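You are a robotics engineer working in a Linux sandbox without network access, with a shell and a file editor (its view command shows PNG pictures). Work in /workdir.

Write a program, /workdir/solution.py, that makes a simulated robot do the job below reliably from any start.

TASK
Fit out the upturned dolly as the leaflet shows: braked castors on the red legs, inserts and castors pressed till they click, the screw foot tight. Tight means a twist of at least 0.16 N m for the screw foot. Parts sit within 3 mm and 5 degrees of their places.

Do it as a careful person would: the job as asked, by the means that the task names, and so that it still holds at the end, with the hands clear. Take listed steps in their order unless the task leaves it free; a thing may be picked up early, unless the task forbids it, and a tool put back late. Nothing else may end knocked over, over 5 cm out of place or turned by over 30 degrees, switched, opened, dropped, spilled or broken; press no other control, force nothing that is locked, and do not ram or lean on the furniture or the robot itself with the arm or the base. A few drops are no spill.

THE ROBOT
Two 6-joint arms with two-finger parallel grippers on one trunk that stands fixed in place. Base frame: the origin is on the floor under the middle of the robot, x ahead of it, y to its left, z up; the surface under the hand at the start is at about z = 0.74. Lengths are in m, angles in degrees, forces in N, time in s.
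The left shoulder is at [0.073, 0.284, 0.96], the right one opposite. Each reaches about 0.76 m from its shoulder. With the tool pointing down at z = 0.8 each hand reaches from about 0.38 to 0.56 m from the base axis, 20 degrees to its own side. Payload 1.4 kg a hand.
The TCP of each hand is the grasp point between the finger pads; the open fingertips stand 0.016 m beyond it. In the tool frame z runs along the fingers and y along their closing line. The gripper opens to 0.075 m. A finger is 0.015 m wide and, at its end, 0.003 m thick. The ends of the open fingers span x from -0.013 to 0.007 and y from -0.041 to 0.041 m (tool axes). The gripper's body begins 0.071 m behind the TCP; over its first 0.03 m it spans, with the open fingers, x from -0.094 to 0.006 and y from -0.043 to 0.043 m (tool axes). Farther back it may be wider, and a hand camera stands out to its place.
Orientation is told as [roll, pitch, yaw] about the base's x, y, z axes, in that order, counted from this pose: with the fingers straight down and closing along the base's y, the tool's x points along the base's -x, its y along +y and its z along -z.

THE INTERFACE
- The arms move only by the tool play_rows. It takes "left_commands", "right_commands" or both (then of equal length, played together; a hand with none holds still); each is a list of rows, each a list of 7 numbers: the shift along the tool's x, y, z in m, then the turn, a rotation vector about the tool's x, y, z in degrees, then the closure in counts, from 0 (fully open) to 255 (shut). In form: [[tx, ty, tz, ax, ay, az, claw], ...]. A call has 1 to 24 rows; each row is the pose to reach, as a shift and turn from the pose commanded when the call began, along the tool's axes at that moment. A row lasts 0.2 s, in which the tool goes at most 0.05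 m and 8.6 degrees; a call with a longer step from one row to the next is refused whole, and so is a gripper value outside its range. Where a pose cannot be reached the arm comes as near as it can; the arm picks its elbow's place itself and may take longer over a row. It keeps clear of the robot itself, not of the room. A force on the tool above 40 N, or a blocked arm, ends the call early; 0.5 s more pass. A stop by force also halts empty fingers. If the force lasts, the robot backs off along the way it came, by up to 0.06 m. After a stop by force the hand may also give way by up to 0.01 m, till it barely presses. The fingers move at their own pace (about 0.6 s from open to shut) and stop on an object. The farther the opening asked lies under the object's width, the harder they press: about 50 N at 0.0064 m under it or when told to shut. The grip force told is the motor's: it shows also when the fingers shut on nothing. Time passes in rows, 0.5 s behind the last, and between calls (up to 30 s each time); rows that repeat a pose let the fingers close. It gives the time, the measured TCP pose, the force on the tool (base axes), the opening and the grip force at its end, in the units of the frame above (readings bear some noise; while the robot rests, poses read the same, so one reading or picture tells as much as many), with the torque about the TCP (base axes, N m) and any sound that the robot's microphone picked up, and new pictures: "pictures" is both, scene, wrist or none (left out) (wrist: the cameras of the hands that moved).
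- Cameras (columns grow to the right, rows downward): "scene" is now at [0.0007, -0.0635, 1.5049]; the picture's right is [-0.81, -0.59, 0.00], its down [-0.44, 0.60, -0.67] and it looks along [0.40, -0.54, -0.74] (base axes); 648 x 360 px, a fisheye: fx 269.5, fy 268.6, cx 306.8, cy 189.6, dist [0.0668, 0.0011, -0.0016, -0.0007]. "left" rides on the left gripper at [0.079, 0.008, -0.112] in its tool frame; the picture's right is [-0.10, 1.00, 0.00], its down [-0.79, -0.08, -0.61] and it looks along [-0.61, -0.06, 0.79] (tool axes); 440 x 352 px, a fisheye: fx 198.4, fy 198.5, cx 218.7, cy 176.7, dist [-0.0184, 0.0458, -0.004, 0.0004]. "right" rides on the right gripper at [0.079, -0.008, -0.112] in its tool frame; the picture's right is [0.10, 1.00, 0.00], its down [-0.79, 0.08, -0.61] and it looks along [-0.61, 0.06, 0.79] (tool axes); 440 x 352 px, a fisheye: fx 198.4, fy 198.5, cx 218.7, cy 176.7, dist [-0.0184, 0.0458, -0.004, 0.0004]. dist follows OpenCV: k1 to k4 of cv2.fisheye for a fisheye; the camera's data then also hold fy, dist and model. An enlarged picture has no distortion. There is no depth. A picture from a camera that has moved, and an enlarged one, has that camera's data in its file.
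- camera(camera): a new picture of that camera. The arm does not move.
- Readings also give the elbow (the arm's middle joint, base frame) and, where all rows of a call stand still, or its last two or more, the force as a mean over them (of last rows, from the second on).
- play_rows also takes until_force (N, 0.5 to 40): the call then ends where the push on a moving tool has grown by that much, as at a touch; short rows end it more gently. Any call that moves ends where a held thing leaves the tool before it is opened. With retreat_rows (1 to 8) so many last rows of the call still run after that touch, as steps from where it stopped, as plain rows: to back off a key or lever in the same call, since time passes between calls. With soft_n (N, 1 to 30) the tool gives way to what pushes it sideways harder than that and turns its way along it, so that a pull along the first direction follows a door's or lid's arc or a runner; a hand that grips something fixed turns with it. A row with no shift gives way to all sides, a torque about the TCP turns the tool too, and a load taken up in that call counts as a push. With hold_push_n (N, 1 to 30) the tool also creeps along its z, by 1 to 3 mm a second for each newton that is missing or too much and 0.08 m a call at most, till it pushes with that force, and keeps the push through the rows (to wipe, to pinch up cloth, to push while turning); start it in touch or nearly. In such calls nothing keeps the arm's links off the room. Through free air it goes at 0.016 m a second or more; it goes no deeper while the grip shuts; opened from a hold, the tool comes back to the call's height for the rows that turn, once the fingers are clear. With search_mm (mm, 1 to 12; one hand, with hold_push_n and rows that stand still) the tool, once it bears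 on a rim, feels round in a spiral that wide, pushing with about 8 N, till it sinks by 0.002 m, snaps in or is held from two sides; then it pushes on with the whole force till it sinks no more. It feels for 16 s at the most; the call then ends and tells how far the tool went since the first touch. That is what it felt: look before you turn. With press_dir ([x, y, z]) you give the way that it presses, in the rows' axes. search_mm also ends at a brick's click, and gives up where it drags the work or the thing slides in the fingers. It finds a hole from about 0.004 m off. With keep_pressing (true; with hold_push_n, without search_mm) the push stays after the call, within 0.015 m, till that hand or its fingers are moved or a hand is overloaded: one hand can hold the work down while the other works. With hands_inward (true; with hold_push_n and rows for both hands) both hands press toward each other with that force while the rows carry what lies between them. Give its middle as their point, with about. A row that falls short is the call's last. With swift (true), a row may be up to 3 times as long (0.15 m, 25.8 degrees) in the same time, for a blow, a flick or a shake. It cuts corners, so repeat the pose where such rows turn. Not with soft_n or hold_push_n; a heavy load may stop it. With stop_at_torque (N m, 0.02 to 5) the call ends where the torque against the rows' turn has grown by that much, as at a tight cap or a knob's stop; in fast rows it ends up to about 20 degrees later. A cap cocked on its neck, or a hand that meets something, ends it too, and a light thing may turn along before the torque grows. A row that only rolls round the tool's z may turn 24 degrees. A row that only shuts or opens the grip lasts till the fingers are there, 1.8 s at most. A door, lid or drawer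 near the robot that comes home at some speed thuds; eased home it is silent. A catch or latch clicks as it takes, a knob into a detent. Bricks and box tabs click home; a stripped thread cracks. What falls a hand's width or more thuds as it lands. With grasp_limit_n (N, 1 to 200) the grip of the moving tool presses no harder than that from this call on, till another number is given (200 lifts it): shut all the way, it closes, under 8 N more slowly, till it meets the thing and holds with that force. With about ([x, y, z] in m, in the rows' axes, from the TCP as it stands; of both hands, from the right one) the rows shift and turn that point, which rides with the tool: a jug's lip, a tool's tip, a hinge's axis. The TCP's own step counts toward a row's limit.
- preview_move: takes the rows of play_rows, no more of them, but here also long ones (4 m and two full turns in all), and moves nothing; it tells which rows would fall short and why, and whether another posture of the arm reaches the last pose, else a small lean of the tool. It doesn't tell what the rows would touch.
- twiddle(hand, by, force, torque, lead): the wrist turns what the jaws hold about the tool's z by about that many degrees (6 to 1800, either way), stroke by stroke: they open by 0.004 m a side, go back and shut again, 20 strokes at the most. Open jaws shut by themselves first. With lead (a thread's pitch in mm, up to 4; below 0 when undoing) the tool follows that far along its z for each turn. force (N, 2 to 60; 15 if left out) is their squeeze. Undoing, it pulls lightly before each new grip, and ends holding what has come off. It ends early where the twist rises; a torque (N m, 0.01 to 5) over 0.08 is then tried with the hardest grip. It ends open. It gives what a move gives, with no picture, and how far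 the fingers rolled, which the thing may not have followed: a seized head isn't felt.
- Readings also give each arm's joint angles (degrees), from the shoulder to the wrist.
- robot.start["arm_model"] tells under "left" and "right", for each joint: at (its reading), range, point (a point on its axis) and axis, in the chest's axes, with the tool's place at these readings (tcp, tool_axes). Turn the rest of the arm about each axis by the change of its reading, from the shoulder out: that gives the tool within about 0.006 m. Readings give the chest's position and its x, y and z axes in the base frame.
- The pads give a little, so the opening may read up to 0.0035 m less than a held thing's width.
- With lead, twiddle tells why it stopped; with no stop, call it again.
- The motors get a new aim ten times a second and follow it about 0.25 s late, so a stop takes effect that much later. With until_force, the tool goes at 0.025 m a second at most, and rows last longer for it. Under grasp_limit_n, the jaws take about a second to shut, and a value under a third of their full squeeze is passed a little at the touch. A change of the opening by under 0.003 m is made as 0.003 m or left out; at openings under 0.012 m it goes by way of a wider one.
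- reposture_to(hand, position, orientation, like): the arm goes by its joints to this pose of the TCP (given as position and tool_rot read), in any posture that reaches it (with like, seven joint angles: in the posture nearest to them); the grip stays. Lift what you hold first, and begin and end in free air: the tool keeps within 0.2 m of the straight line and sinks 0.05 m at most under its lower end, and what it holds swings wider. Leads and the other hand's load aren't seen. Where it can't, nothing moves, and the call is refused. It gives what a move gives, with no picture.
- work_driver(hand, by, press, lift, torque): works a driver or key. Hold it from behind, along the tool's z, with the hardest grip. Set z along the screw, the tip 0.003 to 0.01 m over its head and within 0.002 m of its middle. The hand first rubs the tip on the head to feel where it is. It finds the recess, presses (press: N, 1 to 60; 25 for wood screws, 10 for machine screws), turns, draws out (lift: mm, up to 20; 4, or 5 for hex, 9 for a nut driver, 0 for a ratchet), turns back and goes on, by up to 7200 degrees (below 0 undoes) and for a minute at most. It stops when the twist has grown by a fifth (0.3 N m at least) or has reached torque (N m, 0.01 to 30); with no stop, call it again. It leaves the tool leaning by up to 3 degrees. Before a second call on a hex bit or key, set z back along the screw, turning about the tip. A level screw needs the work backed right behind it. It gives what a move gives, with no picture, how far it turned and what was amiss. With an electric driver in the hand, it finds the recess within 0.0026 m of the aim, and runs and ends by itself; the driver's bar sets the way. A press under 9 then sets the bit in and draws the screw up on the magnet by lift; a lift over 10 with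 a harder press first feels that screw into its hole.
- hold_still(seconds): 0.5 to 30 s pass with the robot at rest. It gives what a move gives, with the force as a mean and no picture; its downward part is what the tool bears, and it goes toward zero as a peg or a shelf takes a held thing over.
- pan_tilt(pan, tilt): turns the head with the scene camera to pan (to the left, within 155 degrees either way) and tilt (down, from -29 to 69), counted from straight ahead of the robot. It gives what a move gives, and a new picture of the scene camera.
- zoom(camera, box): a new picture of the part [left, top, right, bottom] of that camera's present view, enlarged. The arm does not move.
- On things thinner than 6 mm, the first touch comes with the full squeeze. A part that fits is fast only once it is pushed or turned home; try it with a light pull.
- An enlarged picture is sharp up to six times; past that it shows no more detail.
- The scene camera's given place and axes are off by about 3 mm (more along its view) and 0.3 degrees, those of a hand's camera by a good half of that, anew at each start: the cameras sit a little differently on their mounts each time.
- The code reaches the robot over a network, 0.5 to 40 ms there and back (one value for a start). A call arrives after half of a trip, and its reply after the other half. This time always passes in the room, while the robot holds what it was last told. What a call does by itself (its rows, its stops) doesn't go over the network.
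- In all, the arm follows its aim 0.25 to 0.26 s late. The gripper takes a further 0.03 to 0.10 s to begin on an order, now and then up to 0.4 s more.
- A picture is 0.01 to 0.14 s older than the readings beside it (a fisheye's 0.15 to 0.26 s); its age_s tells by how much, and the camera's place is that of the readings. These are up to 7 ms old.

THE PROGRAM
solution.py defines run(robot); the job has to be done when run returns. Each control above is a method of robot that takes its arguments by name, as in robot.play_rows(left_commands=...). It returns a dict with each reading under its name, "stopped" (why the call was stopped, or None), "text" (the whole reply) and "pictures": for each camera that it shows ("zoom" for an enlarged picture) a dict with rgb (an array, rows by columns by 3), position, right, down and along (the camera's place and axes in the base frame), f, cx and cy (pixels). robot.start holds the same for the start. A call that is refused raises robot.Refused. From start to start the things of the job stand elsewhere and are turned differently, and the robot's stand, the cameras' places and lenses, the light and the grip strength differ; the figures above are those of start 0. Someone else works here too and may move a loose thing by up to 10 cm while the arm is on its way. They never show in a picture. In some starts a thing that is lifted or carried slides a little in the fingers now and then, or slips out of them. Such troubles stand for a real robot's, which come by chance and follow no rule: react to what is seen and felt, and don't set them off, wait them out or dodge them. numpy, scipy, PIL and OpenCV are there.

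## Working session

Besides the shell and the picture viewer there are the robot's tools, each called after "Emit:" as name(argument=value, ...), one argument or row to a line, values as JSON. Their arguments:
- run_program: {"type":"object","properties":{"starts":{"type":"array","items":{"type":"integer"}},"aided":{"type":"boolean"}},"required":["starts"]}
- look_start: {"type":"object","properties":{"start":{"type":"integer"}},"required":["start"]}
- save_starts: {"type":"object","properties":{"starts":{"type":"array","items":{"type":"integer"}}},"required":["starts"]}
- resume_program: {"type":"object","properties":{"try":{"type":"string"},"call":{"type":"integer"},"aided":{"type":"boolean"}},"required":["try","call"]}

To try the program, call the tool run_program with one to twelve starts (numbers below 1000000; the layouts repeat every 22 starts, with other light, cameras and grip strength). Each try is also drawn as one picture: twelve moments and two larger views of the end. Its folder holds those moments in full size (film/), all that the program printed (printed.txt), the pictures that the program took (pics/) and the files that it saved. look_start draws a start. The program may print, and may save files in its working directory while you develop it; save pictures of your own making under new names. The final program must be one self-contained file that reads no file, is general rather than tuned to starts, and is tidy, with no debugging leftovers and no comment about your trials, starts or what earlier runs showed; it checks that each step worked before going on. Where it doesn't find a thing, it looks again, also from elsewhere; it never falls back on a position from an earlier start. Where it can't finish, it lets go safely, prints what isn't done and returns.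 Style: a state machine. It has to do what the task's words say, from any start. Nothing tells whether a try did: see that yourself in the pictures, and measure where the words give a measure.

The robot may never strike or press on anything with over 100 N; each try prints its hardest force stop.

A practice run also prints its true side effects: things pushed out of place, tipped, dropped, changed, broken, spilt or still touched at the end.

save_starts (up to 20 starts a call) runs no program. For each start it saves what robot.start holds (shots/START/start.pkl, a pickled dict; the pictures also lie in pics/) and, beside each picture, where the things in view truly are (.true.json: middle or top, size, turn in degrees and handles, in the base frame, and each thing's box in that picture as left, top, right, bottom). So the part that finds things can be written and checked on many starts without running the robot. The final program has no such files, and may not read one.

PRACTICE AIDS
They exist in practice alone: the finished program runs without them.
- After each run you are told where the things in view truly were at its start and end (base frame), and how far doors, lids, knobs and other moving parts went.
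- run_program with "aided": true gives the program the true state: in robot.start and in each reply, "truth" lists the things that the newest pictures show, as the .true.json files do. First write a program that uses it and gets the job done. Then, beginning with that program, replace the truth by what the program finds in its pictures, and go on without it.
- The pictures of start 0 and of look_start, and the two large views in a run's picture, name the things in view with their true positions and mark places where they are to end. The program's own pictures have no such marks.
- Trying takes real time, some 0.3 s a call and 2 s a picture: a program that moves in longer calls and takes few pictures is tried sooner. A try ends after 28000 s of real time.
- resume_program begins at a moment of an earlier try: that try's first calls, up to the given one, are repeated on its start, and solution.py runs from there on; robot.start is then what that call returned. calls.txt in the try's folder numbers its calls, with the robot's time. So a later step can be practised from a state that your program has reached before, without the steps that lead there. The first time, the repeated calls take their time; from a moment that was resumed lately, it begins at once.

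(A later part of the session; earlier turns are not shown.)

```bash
        part.T = self.bench.dolly.T @ seat.T @ T
        distance, angle = apart(I, T @ turn(Z, -heading(T)) if kind is FOOT else T)
        seat.done = distance < 2.2 * MM and angle < 4.5 and (seat.fast or not (kind.clicks or kind is FOOT))
        if seat.done or (seat.fast and distance < 4 * MM):
            seat.done, self.rounds = True, 0
            return State.CHOOSE
        if kind is FOOT and angle < 8:
            hand.reach_for(along(self.knob_grips(0, 0, 1)[0], -STAND_OFF), FOOT.widths[0] + PLAY, self.bench.space())
            hand.glide(self.knob_grips(0, 0, 1)[0])
            self.move.width, self.strokes = FOOT.widths[0], 0
            return State.SCREW
        if self.pokes < 3 and angle < 10 and T[2, 3] < kind.depth - 0.003:
            return State.POKE
        seat.part = part.seat = None
        return State.CHOOSE

    def poke(self):
        """Pushes a part that is not quite home with the fingertips."""
        hand, self.pokes = self.hand, self.pokes + 1
        move = Planner(hand, self.bench).poking(self.move.seat)
        if move is None:
            raise Trouble(f"no room to push the {self.move.seat.kind.name} home")
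        self.move, self.arm.clicked = move, False
        gap, way = max((inverse(move.place) @ move.part.T)[2, 3], 0), way_out(move.part.kind, move.place)
        hand.reach_for(pose(way[2]) @ move.place @ move.grip, move.width, self.bench.space())
        hand.glide(pose(way[1]) @ move.place @ move.grip)
        hand.settle(along(move.place, gap + 0.004) @ move.grip, 0.8 * MM)
        hand.creep(line_between(along(move.place, gap + 0.004) @ move.grip, move.place @ move.grip, 0.0015))
        self.push_home(move.place @ move.grip)
        move.part.T = move.place
        hand.creep(np.array([move.place @ move.grip] * 2))
        for step in way[1:]:
            hand.glide(pose(step) @ move.place @ move.grip)
        return State.CHECK

    def inspect(self):
        """The buffers are only slid in, so each gets one more look when all else is done."""
        if not self.unchecked:
            return State.FINISH
        seat, self.pokes = self.unchecked.pop(), 0
        self.move = Move(0, seat.part, None, None, seat)
        return State.CHECK

    def recover(self):
        """After a mishap: goes on with a part that is still held, or else frees the hand and looks anew."""
        hand = self.hand
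        self.arm.note(self.robot.hold_still(seconds=1.0))
        self.arm.anchor()
        if hand.part is not None and hand.has(hand.span):
            seat, place = self.move.seat, self.move.place
            if seat and place is not None and apart(place, hand.load().T)[0] < seat.kind.depth + 0.003:
                hand.glide(along(place, seat.kind.depth + 0.007) @ inverse(hand.hold), 0.004)
            hand.rise(self.bench.space())
            return State.CARRY
        dropped, hand.part = hand.part and hand.load(), None
        hand.fingers(self.arm.width + PLAY)
        hand.rise(self.bench.space())
        if dropped:
            return self.lose(dropped)
        return State.SURVEY if self.home is None else State.CHOOSE

    def finish(self):
        """Lets go of whatever is still held, takes the hand clear and tells what is not done."""
        hand = self.hand
        try:
            if hand.part is not None:
                move = Planner(hand, self.bench).onward(Move(0, hand.part, None, hand.span))
                if move is not None:
                    self.move = move
                    hand.travel(pose(UPWARD[-1]) @ move.place @ inverse(hand.hold), self.bench.space())
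                    self.lay()
            hand.rise(self.bench.space())
            hand.travel(hand_pose(260, -560, 1000, -50), self.bench.space())
        except (Trouble, self.robot.Refused) as trouble:
            print(f"finish: {trouble}")
        undone = [f"{seat.kind.name} at the {seat.where}" for seat in self.bench.seats() if not seat.done]
        print("Not done: " + ", ".join(undone) if undone else "The dolly is fitted out.")
        return State.END


def run(robot):
    Job(robot).run()
E
python - <<'E'
s=open('/workdir/src/g_hand.py').read()
s=s.replace('''    def viewpoints(''','''    def reach_for(self, T, opening, space):
        """Travels to a pose, to stand there with that opening; the fingers stay the narrower way meanwhile."""
        if opening < self.arm.width:
            self.fingers(opening)
        self.travel(T, space)
        if opening > self.arm.width + 2 * MM:
            self.fingers(opening)

    def let_go(self, opening):
        """Stops pushing, opens the fingers and draws them back along their length."""
        T, self.part = self.tool(), None
        self.play(list(np.linspace(self.arm.aim, self.arm.q + self.bias, 3)[1:]))
        self.fingers(opening)
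        self.glide(T @ shift(z=-STAND_OFF))

    def rise(self, space):
        """Lifts the hand out from among the things, straight up or back along the fingers."""
        T = self.tool()
        if space.clearance(T[None], self.balls())[0] < MARGIN:
            ways = np.array([[pose(k * way) @ T for k in (0.01, 0.025, STAND_OFF)] for way in (-T[:3, 2], Z)])
            worth = [space.clearance(way, self.balls()).sum() - (self.room(way).min() < 1) for way in ways]
            self.glide(ways[np.argmax(worth), -1])

    def viewpoints(''')
s=s.replace('''PAD_GIVE =''','''STAND_OFF = 0.05     # from where the hand looks at a part before it takes it
PAD_GIVE =''',1)
open('/workdir/src/g_hand.py','w').write(s)
s=open('/workdir/src/h_plan.py').read()
s=s.replace('''STAND_OFF = 0.05    # from where the hand looks at a part before it takes it
''','')
open('/workdir/src/h_plan.py','w').write(s)
E
cat > dev/log.py <<'E'


# ---- development log
import pickle, time, traceback
from PIL import Image
np.set_printoptions(precision=2, suppress=True, linewidth=170)
U6=np.r_[[1e3]*3,[1/DEG]*3]
LOG=open('log.txt','w',buffering=1)
def log(*a): print(*a,file=LOG)
_KNOWN=('time','position','tool_rot','ft_force','ft_torque','width','finger_force','joint angles','elbow','joints allow','chest','head pan','mean force')
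class _Robot:
    def __init__(s,r): s.r=r; s.start=r.start; s.Refused=r.Refused; s.n=0
    def __getattr__(s,name):
        f=getattr(s.r,name)
        def call(**k):
            s.n+=1; r=f(**k); extra=[l for l in r.get('text','').split('\n') if l and not any(w in l.split(':')[0] for w in _KNOWN)]
            if extra and name not in('zoom','camera'): log('   !',s.n,name,extra)
            return r
        return call
def _wrap(cls,name,after):
    old=getattr(cls,name)
    def new(s,*a,**k):
        pre=(s.hand.hold, s.model.dolly(), s.hand.tool()) if cls is Eyes else None
        try: r=old(s,*a,**k)
        except Exception as e:
            after(s,e,a,pre); raise
        after(s,r,a,pre); return r
    setattr(cls,name,new)
_fits=[]
_fs=fit_shape
def fit_shape(*a,**k):
    f=_fs(*a,**k); _fits.append(f); return f
def _best():
    f=max(_fits,key=lambda f:f.share*min(f.found,60),default=None); n=len(_fits); _fits.clear(); return 'none' if f is None else '%d/%.2f x%d'%(f.found,f.share,n)
def _pic(s): return '#%d'%s.hand.robot.n
_wrap(Eyes,'find_dolly',lambda s,r,a,p: log('   dolly',_pic(s),_best(),r if isinstance(r,Exception) else (to_step(inverse(p[1])@s.model.dolly())*U6)[[0,1,5]],'' if isinstance(r,Exception) else 'local %s'%((inverse(s.model.dolly())@r)[:3,3]*1e3)))
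_wrap(Eyes,'find_load',lambda s,r,a,p: log('   load',_pic(s),_best(),r or '',(s.hand.hold[:3,3]-p[0][:3,3])*1e3,to_step(s.hand.hold@inverse(p[0]))[3:]/DEG,'w %.1f'%(s.hand.arm.width*1e3)))
_wrap(Eyes,'seated',lambda s,r,a,p: log('   seated',_pic(s),a[0].kind.name,_best(),to_step(r)*U6 if isinstance(r,np.ndarray) else r,'fast' if a[0].fast else ''))
_wrap(Eyes,'relocate',lambda s,r,a,p: log('   reloc',_pic(s),a[0].kind.name,a[0].middle()[:2].round(2),_best(),np.r_[(carry(r,a[0].kind.middle)-a[0].middle())*1e3,apart(r,a[0].T)[1]].round(1) if isinstance(r,np.ndarray) else r))
_wrap(Eyes,'find_parts',lambda s,r,a,p: (_best(),log('   parts',_pic(s),'missing',[s.missing(k) for k in PARTS])))
_wrap(Hand,'settle',lambda s,r,a,p: log('   settle',(inverse(a[0])@s.tool())[:3,3]*1e3))
_wrap(Job,'feed',lambda s,r,a,p: log('   feed to %.0f gap %.1f'%(a[2]*1e3,s.gap()*1e3),s.arm.force))
_step=Job.step
def _logged(s,state):
    m=s.move; t0=time.process_time()
    log('%s t=%.0f call=%d'%(state.name,s.arm.reply['time'],s.robot.n), '%s -> %s cost %.0f lean %.0f'%(m.part.kind.name+str(m.part.middle()[:2].round(2)),m.seat.where if m.seat else m.place[:2,3].round(2),m.cost,np.arccos(min(1,-(m.part.T@m.grip)[2,2]))/DEG) if state is State.LOOK else 'twist %.2f'%s.arm.twist if state in(State.RELEASE,State.SCREW,State.TIGHTEN) else '')
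    return _step(s,state)
Job.step=_logged
_print=print
def print(*a,**k):
    _print(*a,**k)
    if 'file' not in k: _print('>>>',*a,file=LOG)
def run(robot):
    J=Job(_Robot(robot))
    J.run()
E
dev/build.sh log.py; cd dev; export OMP_NUM_THREADS=1 OPENBLAS_NUM_THREADS=1; (timeout 500 python p1.py 2 4 9 > /tmp/o1 2>&1 & timeout 500 python p1.py 10 11 0 > /tmp/o2 2>&1; wait); cat /tmp/o1 /tmp/o2
```

```text
2108 solution.py
2 1 19s max 5.4 b11/0 (b40/0) b0/0 | SLIDE33 (b141/30) b41/20 (i76/15) (b208/40) b79/30 | f0/0 | r0/0 r0/0 r7/0 r59/30 | i0/0 i0/0 i0/0 i25/0 | c0/0 c2/0 | c0/0 c29/15 |
4 1 26s max 5.4 (b41/0) b1/0 (i70/15) (b99/30) b0/0 | SLIDE40 (b179/30) b79/30 (b232/40) b112/30 | f0/0 | r0/0 r0/0 r50/0 r59/30 | i0/0 i0/0 i0/0 i33/15 | c0/0 c2/0 | c0/0 c29/15 |
9 1 22s max 7.1 (b40/0) b0/0 (i70/15) b24/10 | SLIDE40 (b80/0) b40/20 (b146/30) b46/20 | f0/0 | r0/0 r0/0 r80/40 r124/40 | i0/0 i0/0 i0/0 i11/0 | c0/0 c2/0 | c0/0 c29/15 |
10 1 15s max 3.6 b33/10 (b40/0) b0/0 | SLIDE33 (b80/0) b40/20 (i40/0) (b216/40) b79/30 | f0/0 | r0/0 r0/0 r25/0 r59/30 | i0/0 i0/0 i0/0 i9/0 | c0/0 c2/0 | c0/0 c30/15 |
11 1 26s max 10.3 b20/10 (b77/0) b37/10 | SLIDE33 (b172/0) b130/40 (b241/30) b141/40 | f0/0 | r0/0 r0/0 r0/0 r59/30 | i0/0 i0/0 i0/0 i43/15 | c0/0 c2/0 | c0/0 c29/15 |
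0 1 13s max 3.4 b20/10 (b79/0) b37/10 | SLIDE40 (b102/15) b27/10 (b145/30) b42/20 | f0/0 | r0/0 r0/0 r59/30 r61/0 | i0/0 i0/0 i0/0 i11/0 | c0/0 c2/0 | c0/0 c30/15 |
```

```bash
cd /workdir && ls && wc -l src/* && cat dev/build.sh && cat dev/log.py 2>/dev/null | head -80
```

```text
__pycache__
dev
pics
runs
shots
solution.py
src
start0
    88 src/a_geometry.py
   349 src/b_vision.py
   200 src/c_arm.py
   240 src/d_things.py
    87 src/e_space.py
   123 src/f_find.py
   190 src/g_hand.py
   219 src/h_plan.py
   135 src/i_eyes.py
   422 src/j_job.py
  2053 total
#!/bin/sh
cd /workdir; cat src/[a-y]_*.py > solution.py; for f in "$@"; do cat dev/$f >> solution.py; done; python -m py_compile solution.py && wc -l solution.py


# ---- development log
import pickle, time, traceback
from PIL import Image
np.set_printoptions(precision=2, suppress=True, linewidth=170)
U6=np.r_[[1e3]*3,[1/DEG]*3]
LOG=open('log.txt','w',buffering=1)
def log(*a): print(*a,file=LOG)
_KNOWN=('time','position','tool_rot','ft_force','ft_torque','width','finger_force','joint angles','elbow','joints allow','chest','head pan','mean force')
class _Robot:
    def __init__(s,r): s.r=r; s.start=r.start; s.Refused=r.Refused; s.n=0
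    def __getattr__(s,name):
        f=getattr(s.r,name)
        def call(**k):
            s.n+=1; r=f(**k); extra=[l for l in r.get('text','').split('\n') if l and not any(w in l.split(':')[0] for w in _KNOWN)]
            if extra and name not in('zoom','camera'): log('   !',s.n,name,extra)
            return r
        return call
def _wrap(cls,name,after):
    old=getattr(cls,name)
    def new(s,*a,**k):
        pre=(s.hand.hold, s.model.dolly(), s.hand.tool()) if cls is Eyes else None
        try: r=old(s,*a,**k)
        except Exception as e:
            after(s,e,a,pre); raise
        after(s,r,a,pre); return r
    setattr(cls,name,new)
_fits=[]
_fs=fit_shape
def fit_shape(*a,**k):
    f=_fs(*a,**k); _fits.append(f); return f
def _best():
    f=max(_fits,key=lambda f:f.share*min(f.found,60),default=None); n=len(_fits); _fits.clear(); return 'none' if f is None else '%d/%.2f x%d'%(f.found,f.share,n)
def _pic(s): return '#%d'%s.hand.robot.n
_wrap(Eyes,'find_dolly',lambda s,r,a,p: log('   dolly',_pic(s),_best(),r if isinstance(r,Exception) else (to_step(inverse(p[1])@s.model.dolly())*U6)[[0,1,5]],'' if isinstance(r,Exception) else 'local %s'%((inverse(s.model.dolly())@r)[:3,3]*1e3)))
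_wrap(Eyes,'find_load',lambda s,r,a,p: log('   load',_pic(s),_best(),r or '',(s.hand.hold[:3,3]-p[0][:3,3])*1e3,to_step(s.hand.hold@inverse(p[0]))[3:]/DEG,'w %.1f'%(s.hand.arm.width*1e3)))
_wrap(Eyes,'seated',lambda s,r,a,p: log('   seated',_pic(s),a[0].kind.name,_best(),to_step(r)*U6 if isinstance(r,np.ndarray) else r,'fast' if a[0].fast else ''))
_wrap(Eyes,'relocate',lambda s,r,a,p: log('   reloc',_pic(s),a[0].kind.name,a[0].middle()[:2].round(2),_best(),np.r_[(carry(r,a[0].kind.middle)-a[0].middle())*1e3,apart(r,a[0].T)[1]].round(1) if isinstance(r,np.ndarray) else r))
_wrap(Eyes,'find_parts',lambda s,r,a,p: (_best(),log('   parts',_pic(s),'missing',[s.missing(k) for k in PARTS])))
_wrap(Hand,'settle',lambda s,r,a,p: log('   settle',(inverse(a[0])@s.tool())[:3,3]*1e3))
_wrap(Job,'feed',lambda s,r,a,p: log('   feed to %.0f gap %.1f'%(a[2]*1e3,s.gap()*1e3),s.arm.force))
_step=Job.step
def _logged(s,state):
    m=s.move; t0=time.process_time()
    log('%s t=%.0f call=%d'%(state.name,s.arm.reply['time'],s.robot.n), '%s -> %s cost %.0f lean %.0f'%(m.part.kind.name+str(m.part.middle()[:2].round(2)),m.seat.where if m.seat else m.place[:2,3].round(2),m.cost,np.arccos(min(1,-(m.part.T@m.grip)[2,2]))/DEG) if state is State.LOOK else 'twist %.2f'%s.arm.twist if state in(State.RELEASE,State.SCREW,State.TIGHTEN) else '')
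    return _step(s,state)
Job.step=_logged
_print=print
def print(*a,**k):
    _print(*a,**k)
    if 'file' not in k: _print('>>>',*a,file=LOG)
def run(robot):
    J=Job(_Robot(robot))
    J.run()
```

```bash
cd /workdir && cat src/j_job.py
```

```text
# ---------------------------------------------------------------- the job

State = enum.Enum("State", "SURVEY CALIBRATE SEARCH CHOOSE LOOK GRASP SLIDE CARRY LAY INSERT PRESS SCREW TIGHTEN "
                           "RELEASE CHECK POKE INSPECT RECOVER FINISH END")

HEAD_TURNS = ((-42, 58), (-25, 62), (-58, 55))
# Where the hand looks at the dolly from to calibrate itself: x, y, z in mm, yaw, tilt and roll in the dolly's frame.
CALIBRATION_POSES = ((0, -30, 190, 90, 0, 0), (-30, 0, 170, 10, 5, 0), (70, 30, 160, 100, 20, 0),
                     (40, 0, 170, 170, 0, 8), (-20, 30, 150, 60, 10, -10))
# Spots on the table, in mm in the dolly's frame, that the hand's camera searches.
SEARCH_SPOTS = ((280, 0), (-300, 0), (-400, 90), (-400, -90), (320, 130), (320, -110), (0, -150), (0, 0), (0, 150))
PRESS_FORCES = (17, 22, 27, 31)    # N, tried in turn till the part clicks
NUDGE_FORCE = 4.5                  # N, for the parts that only slide home
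THREAD, PITCH = 0.009, 0.0015      # length and pitch of the foot's thread
TIGHT = 0.33                       # N m as the motors tell it, which is well over 0.16 N m at the foot
PATIENCE = 14                      # rounds without a newly filled seat before giving up


def hand_pose(x, y, z, yaw=0, tilt=0, roll=0):
    return at(x, y, z) @ turn(Z, yaw) @ turn(Y, -tilt) @ turn(X, roll) @ pose(axes=FLIPPED)


def along(T, distance):
    """A pose moved out along its own z, the axis of a seat."""
    return T @ shift(z=distance)


class Job:
    """The state machine: each state is a method of that name, which gives the next state."""

    def __init__(self, robot):
        self.robot, self.hand = robot, Hand(robot)
        self.arm, self.bench = self.hand.arm, Bench(self.hand.arm.chest)
        self.eyes = Eyes(self.hand, self.bench)
        self.home = self.move = self.lost_at = None
        self.surveys = self.searches = self.rounds = self.misses = self.strokes = self.pokes = 0
        self.unchecked = [seat for seat in self.bench.seats() if seat.kind is BUFFER]

    def run(self):
        state = State.SURVEY
        while state is not State.END:
            state = self.step(state)

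    def step(self, state):
        try:
            return getattr(self, state.name.lower())()
        except (Trouble, self.robot.Refused) as trouble:
            print(f"{state.name.lower()}: {trouble}")
            self.rounds += 1
            return State.RECOVER if self.rounds <= PATIENCE else State.FINISH

    # ------------------------------------------------------------ getting to know the table

    def survey(self):
        """Parks the left arm and finds the dolly, the leaflet, the rack and the parts with the head camera."""
        if self.surveys == 0:
            left = Arm(self.robot, "left")
            left.anchor()
            left.play(eased(left.aim, joint_angles(inverse(left.base) @ hand_pose(300, 380, 970))))
            self.arm.anchor()
        else:
            self.hand.travel(hand_pose(120, -660, 1040, -80), self.bench.space())
        views = self.eyes.scene_views(*HEAD_TURNS[self.surveys % len(HEAD_TURNS)])
        self.surveys += 1
        self.eyes.find_fixtures(views)
        if not all(self.bench.of(kind) for kind in (DOLLY, LEAFLET, RACK)) and self.surveys < len(HEAD_TURNS):
            return State.SURVEY
        if self.bench.dolly is None:
            return State.FINISH
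        for view in views[2:]:
            self.eyes.find_parts(view)
        return State.CALIBRATE if self.home is None else State.CHOOSE

    def calibrate(self):
        """Learns the errors of the arm and of its camera from views of the dolly and of the open fingers."""
        views = []
        for numbers in CALIBRATION_POSES:
            T = self.bench.dolly.T @ hand_pose(*numbers)
            if self.hand.room(T) > 3 and self.bench.space().clearance(T[None], self.hand.balls())[0] > MARGIN:
                self.hand.travel(T, self.bench.space())
                views.append((self.arm.q, self.hand.zoom(carry(self.hand.tool(), (0.02, 0, 0.06)), 0.15)))
        if len(views) < 3:
            raise Trouble("too few places to see the dolly from")
        self.hand.find_fingers([view for _, view in views])
        for q, view in views:
            self.eyes.find_dolly(view, q)
        self.home = self.bench.dolly.T
        return State.SEARCH

    def search(self):
        """Looks over the table with the hand's camera till every part is accounted for."""
        first = self.searches == 0
        self.searches += 1
        spots = [(carry(self.home, np.array([x, y, 10]) * MM), 0.25 if k < 2 else 0.17)
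                 for k, (x, y) in enumerate(SEARCH_SPOTS)]
        if self.lost_at is not None:
            spots.sort(key=lambda spot: np.linalg.norm(spot[0] - self.lost_at))
            spots.insert(0, (np.r_[self.lost_at[:2], TABLE + 0.01], 0.16))
        for k, (point, radius) in enumerate(spots):
            if self.eyes.any_missing() or (first and k < 2):
                for T in self.hand.viewpoints(point, 0.19, self.bench.space())[:1]:
                    self.hand.travel(T, self.bench.space())
                    self.eyes.refresh(self.hand.zoom(point, radius))
        self.lost_at = None
        return State.SURVEY if self.eyes.any_missing() else State.CHOOSE

    def lose(self, part):
        if part in self.bench.things:
            self.bench.things.remove(part)
        self.lost_at = part.middle()
        return State.SEARCH

    def choose(self):
        """Decides what to do next toward the first step of the leaflet that is not done."""
        seats = next(([seat for seat in step if not seat.done] for step in self.bench.steps
                      if not all(seat.done for seat in step)), None)
        self.rounds += 1
        self.misses = 0
        if seats is None or self.rounds > PATIENCE:
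            return State.INSPECT if seats is None else State.FINISH
        for seat in seats:
            if seat.part is not None:
                self.move = Move(0, seat.part, None, None, seat)
                return State.CHECK
        self.move = next_move(self.hand, self.bench, seats, self.home) if self.bench.loose(seats[0].kind) else None
        if self.move is None:
            self.rounds += 3
            self.searches = 0
            return State.SEARCH
        return State.LOOK

    # ------------------------------------------------------------ taking and laying down

    def look(self):
        """Brings the open hand before the part and measures where it lies."""
        hand, move, part = self.hand, self.move, self.move.part
        hand.reach_for(part.T @ move.grip @ shift(z=-STAND_OFF), move.width + PLAY, self.bench.space())
        if part is self.bench.dolly:
            self.eyes.find_dolly(hand.zoom(carry(hand.tool(), (0, 0, STAND_OFF)), 0.12))
            return State.GRASP
        T = self.eyes.relocate(part, hand.zoom(part.middle(), part.kind.radius + 0.035), 22)
        if T is None:
            return self.lose(part)
        distance, angle = apart(part.T @ move.grip, T @ move.grip)
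        part.T = T
        return State.GRASP if distance < 0.008 and angle < 8 else State.CHOOSE

    def grasp(self):
        """Closes the fingers on the part and lifts it."""
        hand, move, part = self.hand, self.move, self.move.part
        T = part.T @ move.grip
        hand.glide(T @ shift(z=-0.012))
        hand.settle(T, 0.8 * MM)
        off = (inverse(T) @ hand.tool())[:3, 3]
        if np.linalg.norm(off) > 3 * MM:
            raise Trouble(f"the fingers do not get round the {part.kind.name}")
        hand.fingers(0, part.kind.squeeze)
        if not hand.has(move.width):
            raise Trouble(f"the fingers have missed the {part.kind.name}")
        if part is self.bench.dolly:
            return State.SLIDE
        self.bench.things.remove(part)
        hand.part, hand.hold, hand.span = part, shift(-off[0], 0, -off[2]) @ inverse(move.grip), move.width
        hand.glide(pose(UPWARD[-1]) @ T, 0.007)
        return State.CARRY

    def slide(self):
        """Draws the dolly along the table by its crossbar."""
        hand, dolly = self.hand, self.bench.dolly
        start = hand.tool()
        goal, lead = self.move.place @ inverse(dolly.T) @ start, np.zeros(3)
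        hand.creep(line_between(start, goal, 0.003))
        for _ in range(5):
            short = (goal[:3, 3] - hand.tool()[:3, 3]) * (1, 1, 0)
            if np.linalg.norm(short) < 2 * MM or np.linalg.norm(lead) > 0.03:
                break
            hand.creep(line_between(pose(lead) @ goal, pose(lead + 0.8 * short) @ goal, 0.003))
            lead = lead + 0.8 * short
        hand.model.put_dolly(pose(hand.tool()[:3, 3] - start[:3, 3]) @ dolly.T, 3, 1.5)
        self.bench.move_dolly(hand.model.dolly())
        hand.let_go(self.move.width + PLAY)
        self.eyes.find_dolly(hand.zoom(carry(hand.tool(), (0, 0, STAND_OFF)), 0.12))
        return State.CHOOSE

    def carry(self):
        """Takes the part to just before its goal, and measures it and the dolly in one picture."""
        hand, kind = self.hand, self.hand.part.kind
        for _ in range(3):
            move = self.move = Planner(hand, self.bench).onward(self.move)
            if move is None:
                self.move = Move(0, hand.part, None, hand.span)
                raise Trouble(f"no way to put the {kind.name} anywhere")
            before = pose(way_out(kind, move.place)[-1] if move.seat else UPWARD[-1]) @ move.place
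            hand.travel(before @ inverse(hand.hold), self.bench.space())
            if not hand.has(hand.span):
                raise Trouble(f"the {kind.name} has left the fingers")
            view, hold = hand.zoom(carry(before, kind.middle), 0.08 if move.seat else 0.04), hand.hold
            self.eyes.find_load(view)
            distance, angle = apart(hold, hand.hold)
            if distance < 2.5 * MM and angle < 4:
                break
        if move.seat is None:
            return State.LAY
        move.place = self.seat_as_seen(view)
        return State.INSERT

    def seat_as_seen(self, view):
        on_dolly = inverse(self.bench.dolly.T) @ self.move.place
        return self.eyes.find_dolly(view) @ on_dolly

    def lay(self):
        """Sets the part down on the table."""
        hand = self.hand
        T = self.move.place @ inverse(hand.hold)
        hand.glide(shift(z=0.006) @ T)
        hand.creep(line_between(shift(z=0.006) @ T, shift(z=-0.002) @ T, 0.0015))
        part = hand.load()
        part.T = pose((part.T[:3, 3] - self.move.place[:3, 3]) * (1, 1, 0)) @ self.move.place
        self.bench.things.append(part)
        hand.let_go(self.move.width + PLAY)
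        return State.CHOOSE

    # ------------------------------------------------------------ fitting

    def gap(self):
        """How far the held part still is from home, along its seat's axis."""
        return (inverse(self.move.place) @ self.hand.load().T)[2, 3]

    def feed(self, place, start, end, step):
        tool = inverse(self.hand.hold)
        self.hand.creep(line_between(along(place, start) @ tool, along(place, end) @ tool, step))

    def insert(self):
        """Leads the part into its seat; where it meets the rim, it is drawn back and tried a little to one side."""
        hand, move, kind = self.hand, self.move, self.hand.part.kind
        if kind is BUFFER:
            hand.glide(shift(z=0.003) @ along(move.place, kind.depth + 0.007) @ inverse(hand.hold))
            move.place = self.seat_as_seen(hand.zoom(along(move.place, -0.03)[:3, 3], 0.09))
        aside = turn(Z, 135 * self.misses) @ shift(0.002) @ turn(Z, -135 * self.misses) if self.misses > 1 else I
        place, self.arm.clicked = move.place @ aside, False
        hand.settle(along(place, kind.depth + 0.004) @ inverse(hand.hold))
        self.feed(place, kind.depth + 0.004, kind.depth - 0.008, 0.0012)
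        if self.gap() > kind.depth - 0.004:
            self.feed(place, kind.depth - 0.008, kind.depth + 0.007, 0.004)
            self.misses += 1
            if self.misses > 8:
                move.seat = move.place = None
            return State.CARRY
        self.feed(move.place, kind.depth - 0.008, THREAD - 0.002 if kind is FOOT else 0, 0.002)
        if kind is FOOT:
            self.strokes = 0
            self.hand_over()
            return State.SCREW
        return State.PRESS

    def push_home(self, tool):
        """Pushes along the seat's axis with the tool at a pose: lightly, or harder and harder till it clicks."""
        seat, place = self.move.seat, self.move.place
        for force in PRESS_FORCES if seat.kind.clicks else (NUDGE_FORCE,):
            if not self.arm.clicked:
                self.hand.creep(np.array([tool] * 4), place[:3, 3], -force * place[:3, 2])
        seat.fast |= self.arm.clicked

    def press(self):
        self.push_home(self.move.place @ inverse(self.hand.hold))
        self.hand_over()
        return State.RELEASE

    def hand_over(self):
        """Counts the held part as one on the dolly from now on."""
        part, seat, gap = self.hand.part, self.move.seat, self.gap()
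        part.T = self.bench.dolly.T @ along(seat.T, gap if part.kind is FOOT or gap > 0.003 else 0)
        part.seat, seat.part, self.hand.part, self.pokes = seat, part, None, 0
        self.bench.things.append(part)

    def release(self):
        self.hand.let_go(self.move.width + PLAY)
        return State.CHECK

    def knob_grips(self, start, end, step):
        """Poses of the tool on the foot's knob as it is screwed in from one yaw of the hand to another."""
        place = self.move.part.T[:3, 3]
        return np.array([pose(place + Z * PITCH * min(yaw - start, 0) / 360) @ turn(Z, yaw) @ FOOT.grips[0]
                         for yaw in np.linspace(start, end, int(abs(end - start) / step) + 2)[1:]])

    def hand_yaw(self):
        bearing = np.arctan2(*(self.move.part.T[:3, 3] - self.arm.base[:3, 3])[1::-1]) / DEG
        return bearing + wrap(heading(self.hand.tool() @ pose(axes=FLIPPED)) - bearing), bearing

    def screw(self):
        """One stroke with a grip so light that the fingers slip once the foot bears; then a look at its height."""
        hand, seat, foot = self.hand, self.move.seat, self.move.part
        yaw, bearing = self.hand_yaw()
        if not hand.has(FOOT.widths[0]):
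            hand.play(hand.joints(self.knob_grips(yaw, bearing + 100, 7.8)) + hand.bias)
            hand.fingers(0, 12)
            yaw = bearing + 100
        hand.creep(self.knob_grips(yaw, bearing - 100, 7), foot.T[:3, 3], -2 * Z)
        twist, before = self.arm.twist, (inverse(self.bench.dolly.T @ seat.T) @ foot.T)[2, 3]
        hand.fingers(FOOT.widths[0] + PLAY)
        T = self.eyes.seated(seat, hand.zoom(carry(foot.T, Z * 0.02), 0.07))
        self.strokes += 1
        if T is None or self.strokes > 20:
            raise Trouble("the foot does not screw in")
        foot.T = self.bench.dolly.T @ along(seat.T, T[2, 3])
        bears = T[2, 3] < 0.9 * MM and (twist > 0.13 or before - T[2, 3] < 0.35 * MM)
        return State.TIGHTEN if bears else State.SCREW

    def tighten(self):
        """Turns on with a firm grip, a degree at a time, till the twist is high enough."""
        hand = self.hand
        yaw, bearing = self.hand_yaw()
        hand.play(hand.joints(self.knob_grips(yaw, bearing, 7.8)) + hand.bias)
        hand.settle(self.knob_grips(bearing, bearing, 1)[0], 0.8 * MM)
        hand.fingers(0, 32)
        for T in self.knob_grips(bearing, bearing - 16, 1):
            hand.creep(np.array([T, T]))
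            if self.arm.twist > TIGHT:
                self.move.seat.fast = True
                return State.RELEASE
        hand.fingers(FOOT.widths[0] + PLAY)
        return State.SCREW

    # ------------------------------------------------------------ checking and mending

    def check(self):
        """Looks whether the part sits where it should, and whether it has clicked or is tight."""
        hand, seat = self.hand, self.move.seat
        part, kind = seat.part, seat.kind
        if kind is BUFFER or np.linalg.norm(hand.tool()[:3, 3] - part.middle()) > 0.12:
            hand.travel(self.eyes.viewpoint_for(part), self.bench.space())
        T = self.eyes.seated(seat, hand.zoom(part.middle(), 0.08))
        if T is None:
            hand.travel(self.eyes.viewpoint_for(part), self.bench.space())
            T = self.eyes.seated(seat, hand.zoom(part.middle(), 0.08))
        if T is None:
            seat.part, seat.done = None, False
            return self.lose(part)
        part.T = self.bench.dolly.T @ seat.T @ T
        distance, angle = apart(I, T @ turn(Z, -heading(T)) if kind is FOOT else T)
        seat.done = distance < 2.2 * MM and angle < 4.5 and (seat.fast or not (kind.clicks or kind is FOOT))
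        if seat.done or (seat.fast and distance < 4 * MM):
            seat.done, self.rounds = True, 0
            return State.CHOOSE
        if kind is FOOT and angle < 8:
            hand.reach_for(along(self.knob_grips(0, 0, 1)[0], -STAND_OFF), FOOT.widths[0] + PLAY, self.bench.space())
            hand.glide(self.knob_grips(0, 0, 1)[0])
            self.move.width, self.strokes = FOOT.widths[0], 0
            return State.SCREW
        if self.pokes < 3 and angle < 10 and T[2, 3] < kind.depth - 0.003:
            return State.POKE
        seat.part = part.seat = None
        return State.CHOOSE

    def poke(self):
        """Pushes a part that is not quite home with the fingertips."""
        hand, self.pokes = self.hand, self.pokes + 1
        move = Planner(hand, self.bench).poking(self.move.seat)
        if move is None:
            raise Trouble(f"no room to push the {self.move.seat.kind.name} home")
        self.move, self.arm.clicked = move, False
        gap, way = max((inverse(move.place) @ move.part.T)[2, 3], 0), way_out(move.part.kind, move.place)
        hand.reach_for(pose(way[2]) @ move.place @ move.grip, move.width, self.bench.space())
        hand.glide(pose(way[1]) @ move.place @ move.grip)
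        hand.settle(along(move.place, gap + 0.004) @ move.grip, 0.8 * MM)
        hand.creep(line_between(along(move.place, gap + 0.004) @ move.grip, move.place @ move.grip, 0.0015))
        self.push_home(move.place @ move.grip)
        move.part.T = move.place
        hand.creep(np.array([move.place @ move.grip] * 2))
        for step in way[1:]:
            hand.glide(pose(step) @ move.place @ move.grip)
        return State.CHECK

    def inspect(self):
        """The buffers are only slid in, so each gets one more look when all else is done."""
        if not self.unchecked:
            return State.FINISH
        seat, self.pokes = self.unchecked.pop(), 0
        self.move = Move(0, seat.part, None, None, seat)
        return State.CHECK

    def recover(self):
        """After a mishap: goes on with a part that is still held, or else frees the hand and looks anew."""
        hand = self.hand
        self.arm.note(self.robot.hold_still(seconds=1.0))
        self.arm.anchor()
        if hand.part is not None and hand.has(hand.span):
            seat, place = self.move.seat, self.move.place
            if seat and place is not None and apart(place, hand.load().T)[0] < seat.kind.depth + 0.003:
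                hand.glide(along(place, seat.kind.depth + 0.007) @ inverse(hand.hold), 0.004)
            hand.rise(self.bench.space())
            return State.CARRY
        dropped, hand.part = hand.part and hand.load(), None
        hand.fingers(self.arm.width + PLAY)
        hand.rise(self.bench.space())
        if dropped:
            return self.lose(dropped)
        return State.SURVEY if self.home is None else State.CHOOSE

    def finish(self):
        """Lets go of whatever is still held, takes the hand clear and tells what is not done."""
        hand = self.hand
        try:
            if hand.part is not None:
                move = Planner(hand, self.bench).onward(Move(0, hand.part, None, hand.span))
                if move is not None:
                    self.move = move
                    hand.travel(pose(UPWARD[-1]) @ move.place @ inverse(hand.hold), self.bench.space())
                    self.lay()
            hand.rise(self.bench.space())
            hand.travel(hand_pose(260, -560, 1000, -50), self.bench.space())
        except (Trouble, self.robot.Refused) as trouble:
            print(f"finish: {trouble}")
        undone = [f"{seat.kind.name} at the {seat.where}" for seat in self.bench.seats() if not seat.done]
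        print("Not done: " + ", ".join(undone) if undone else "The dolly is fitted out.")
        return State.END


def run(robot):
    Job(robot).run()
```

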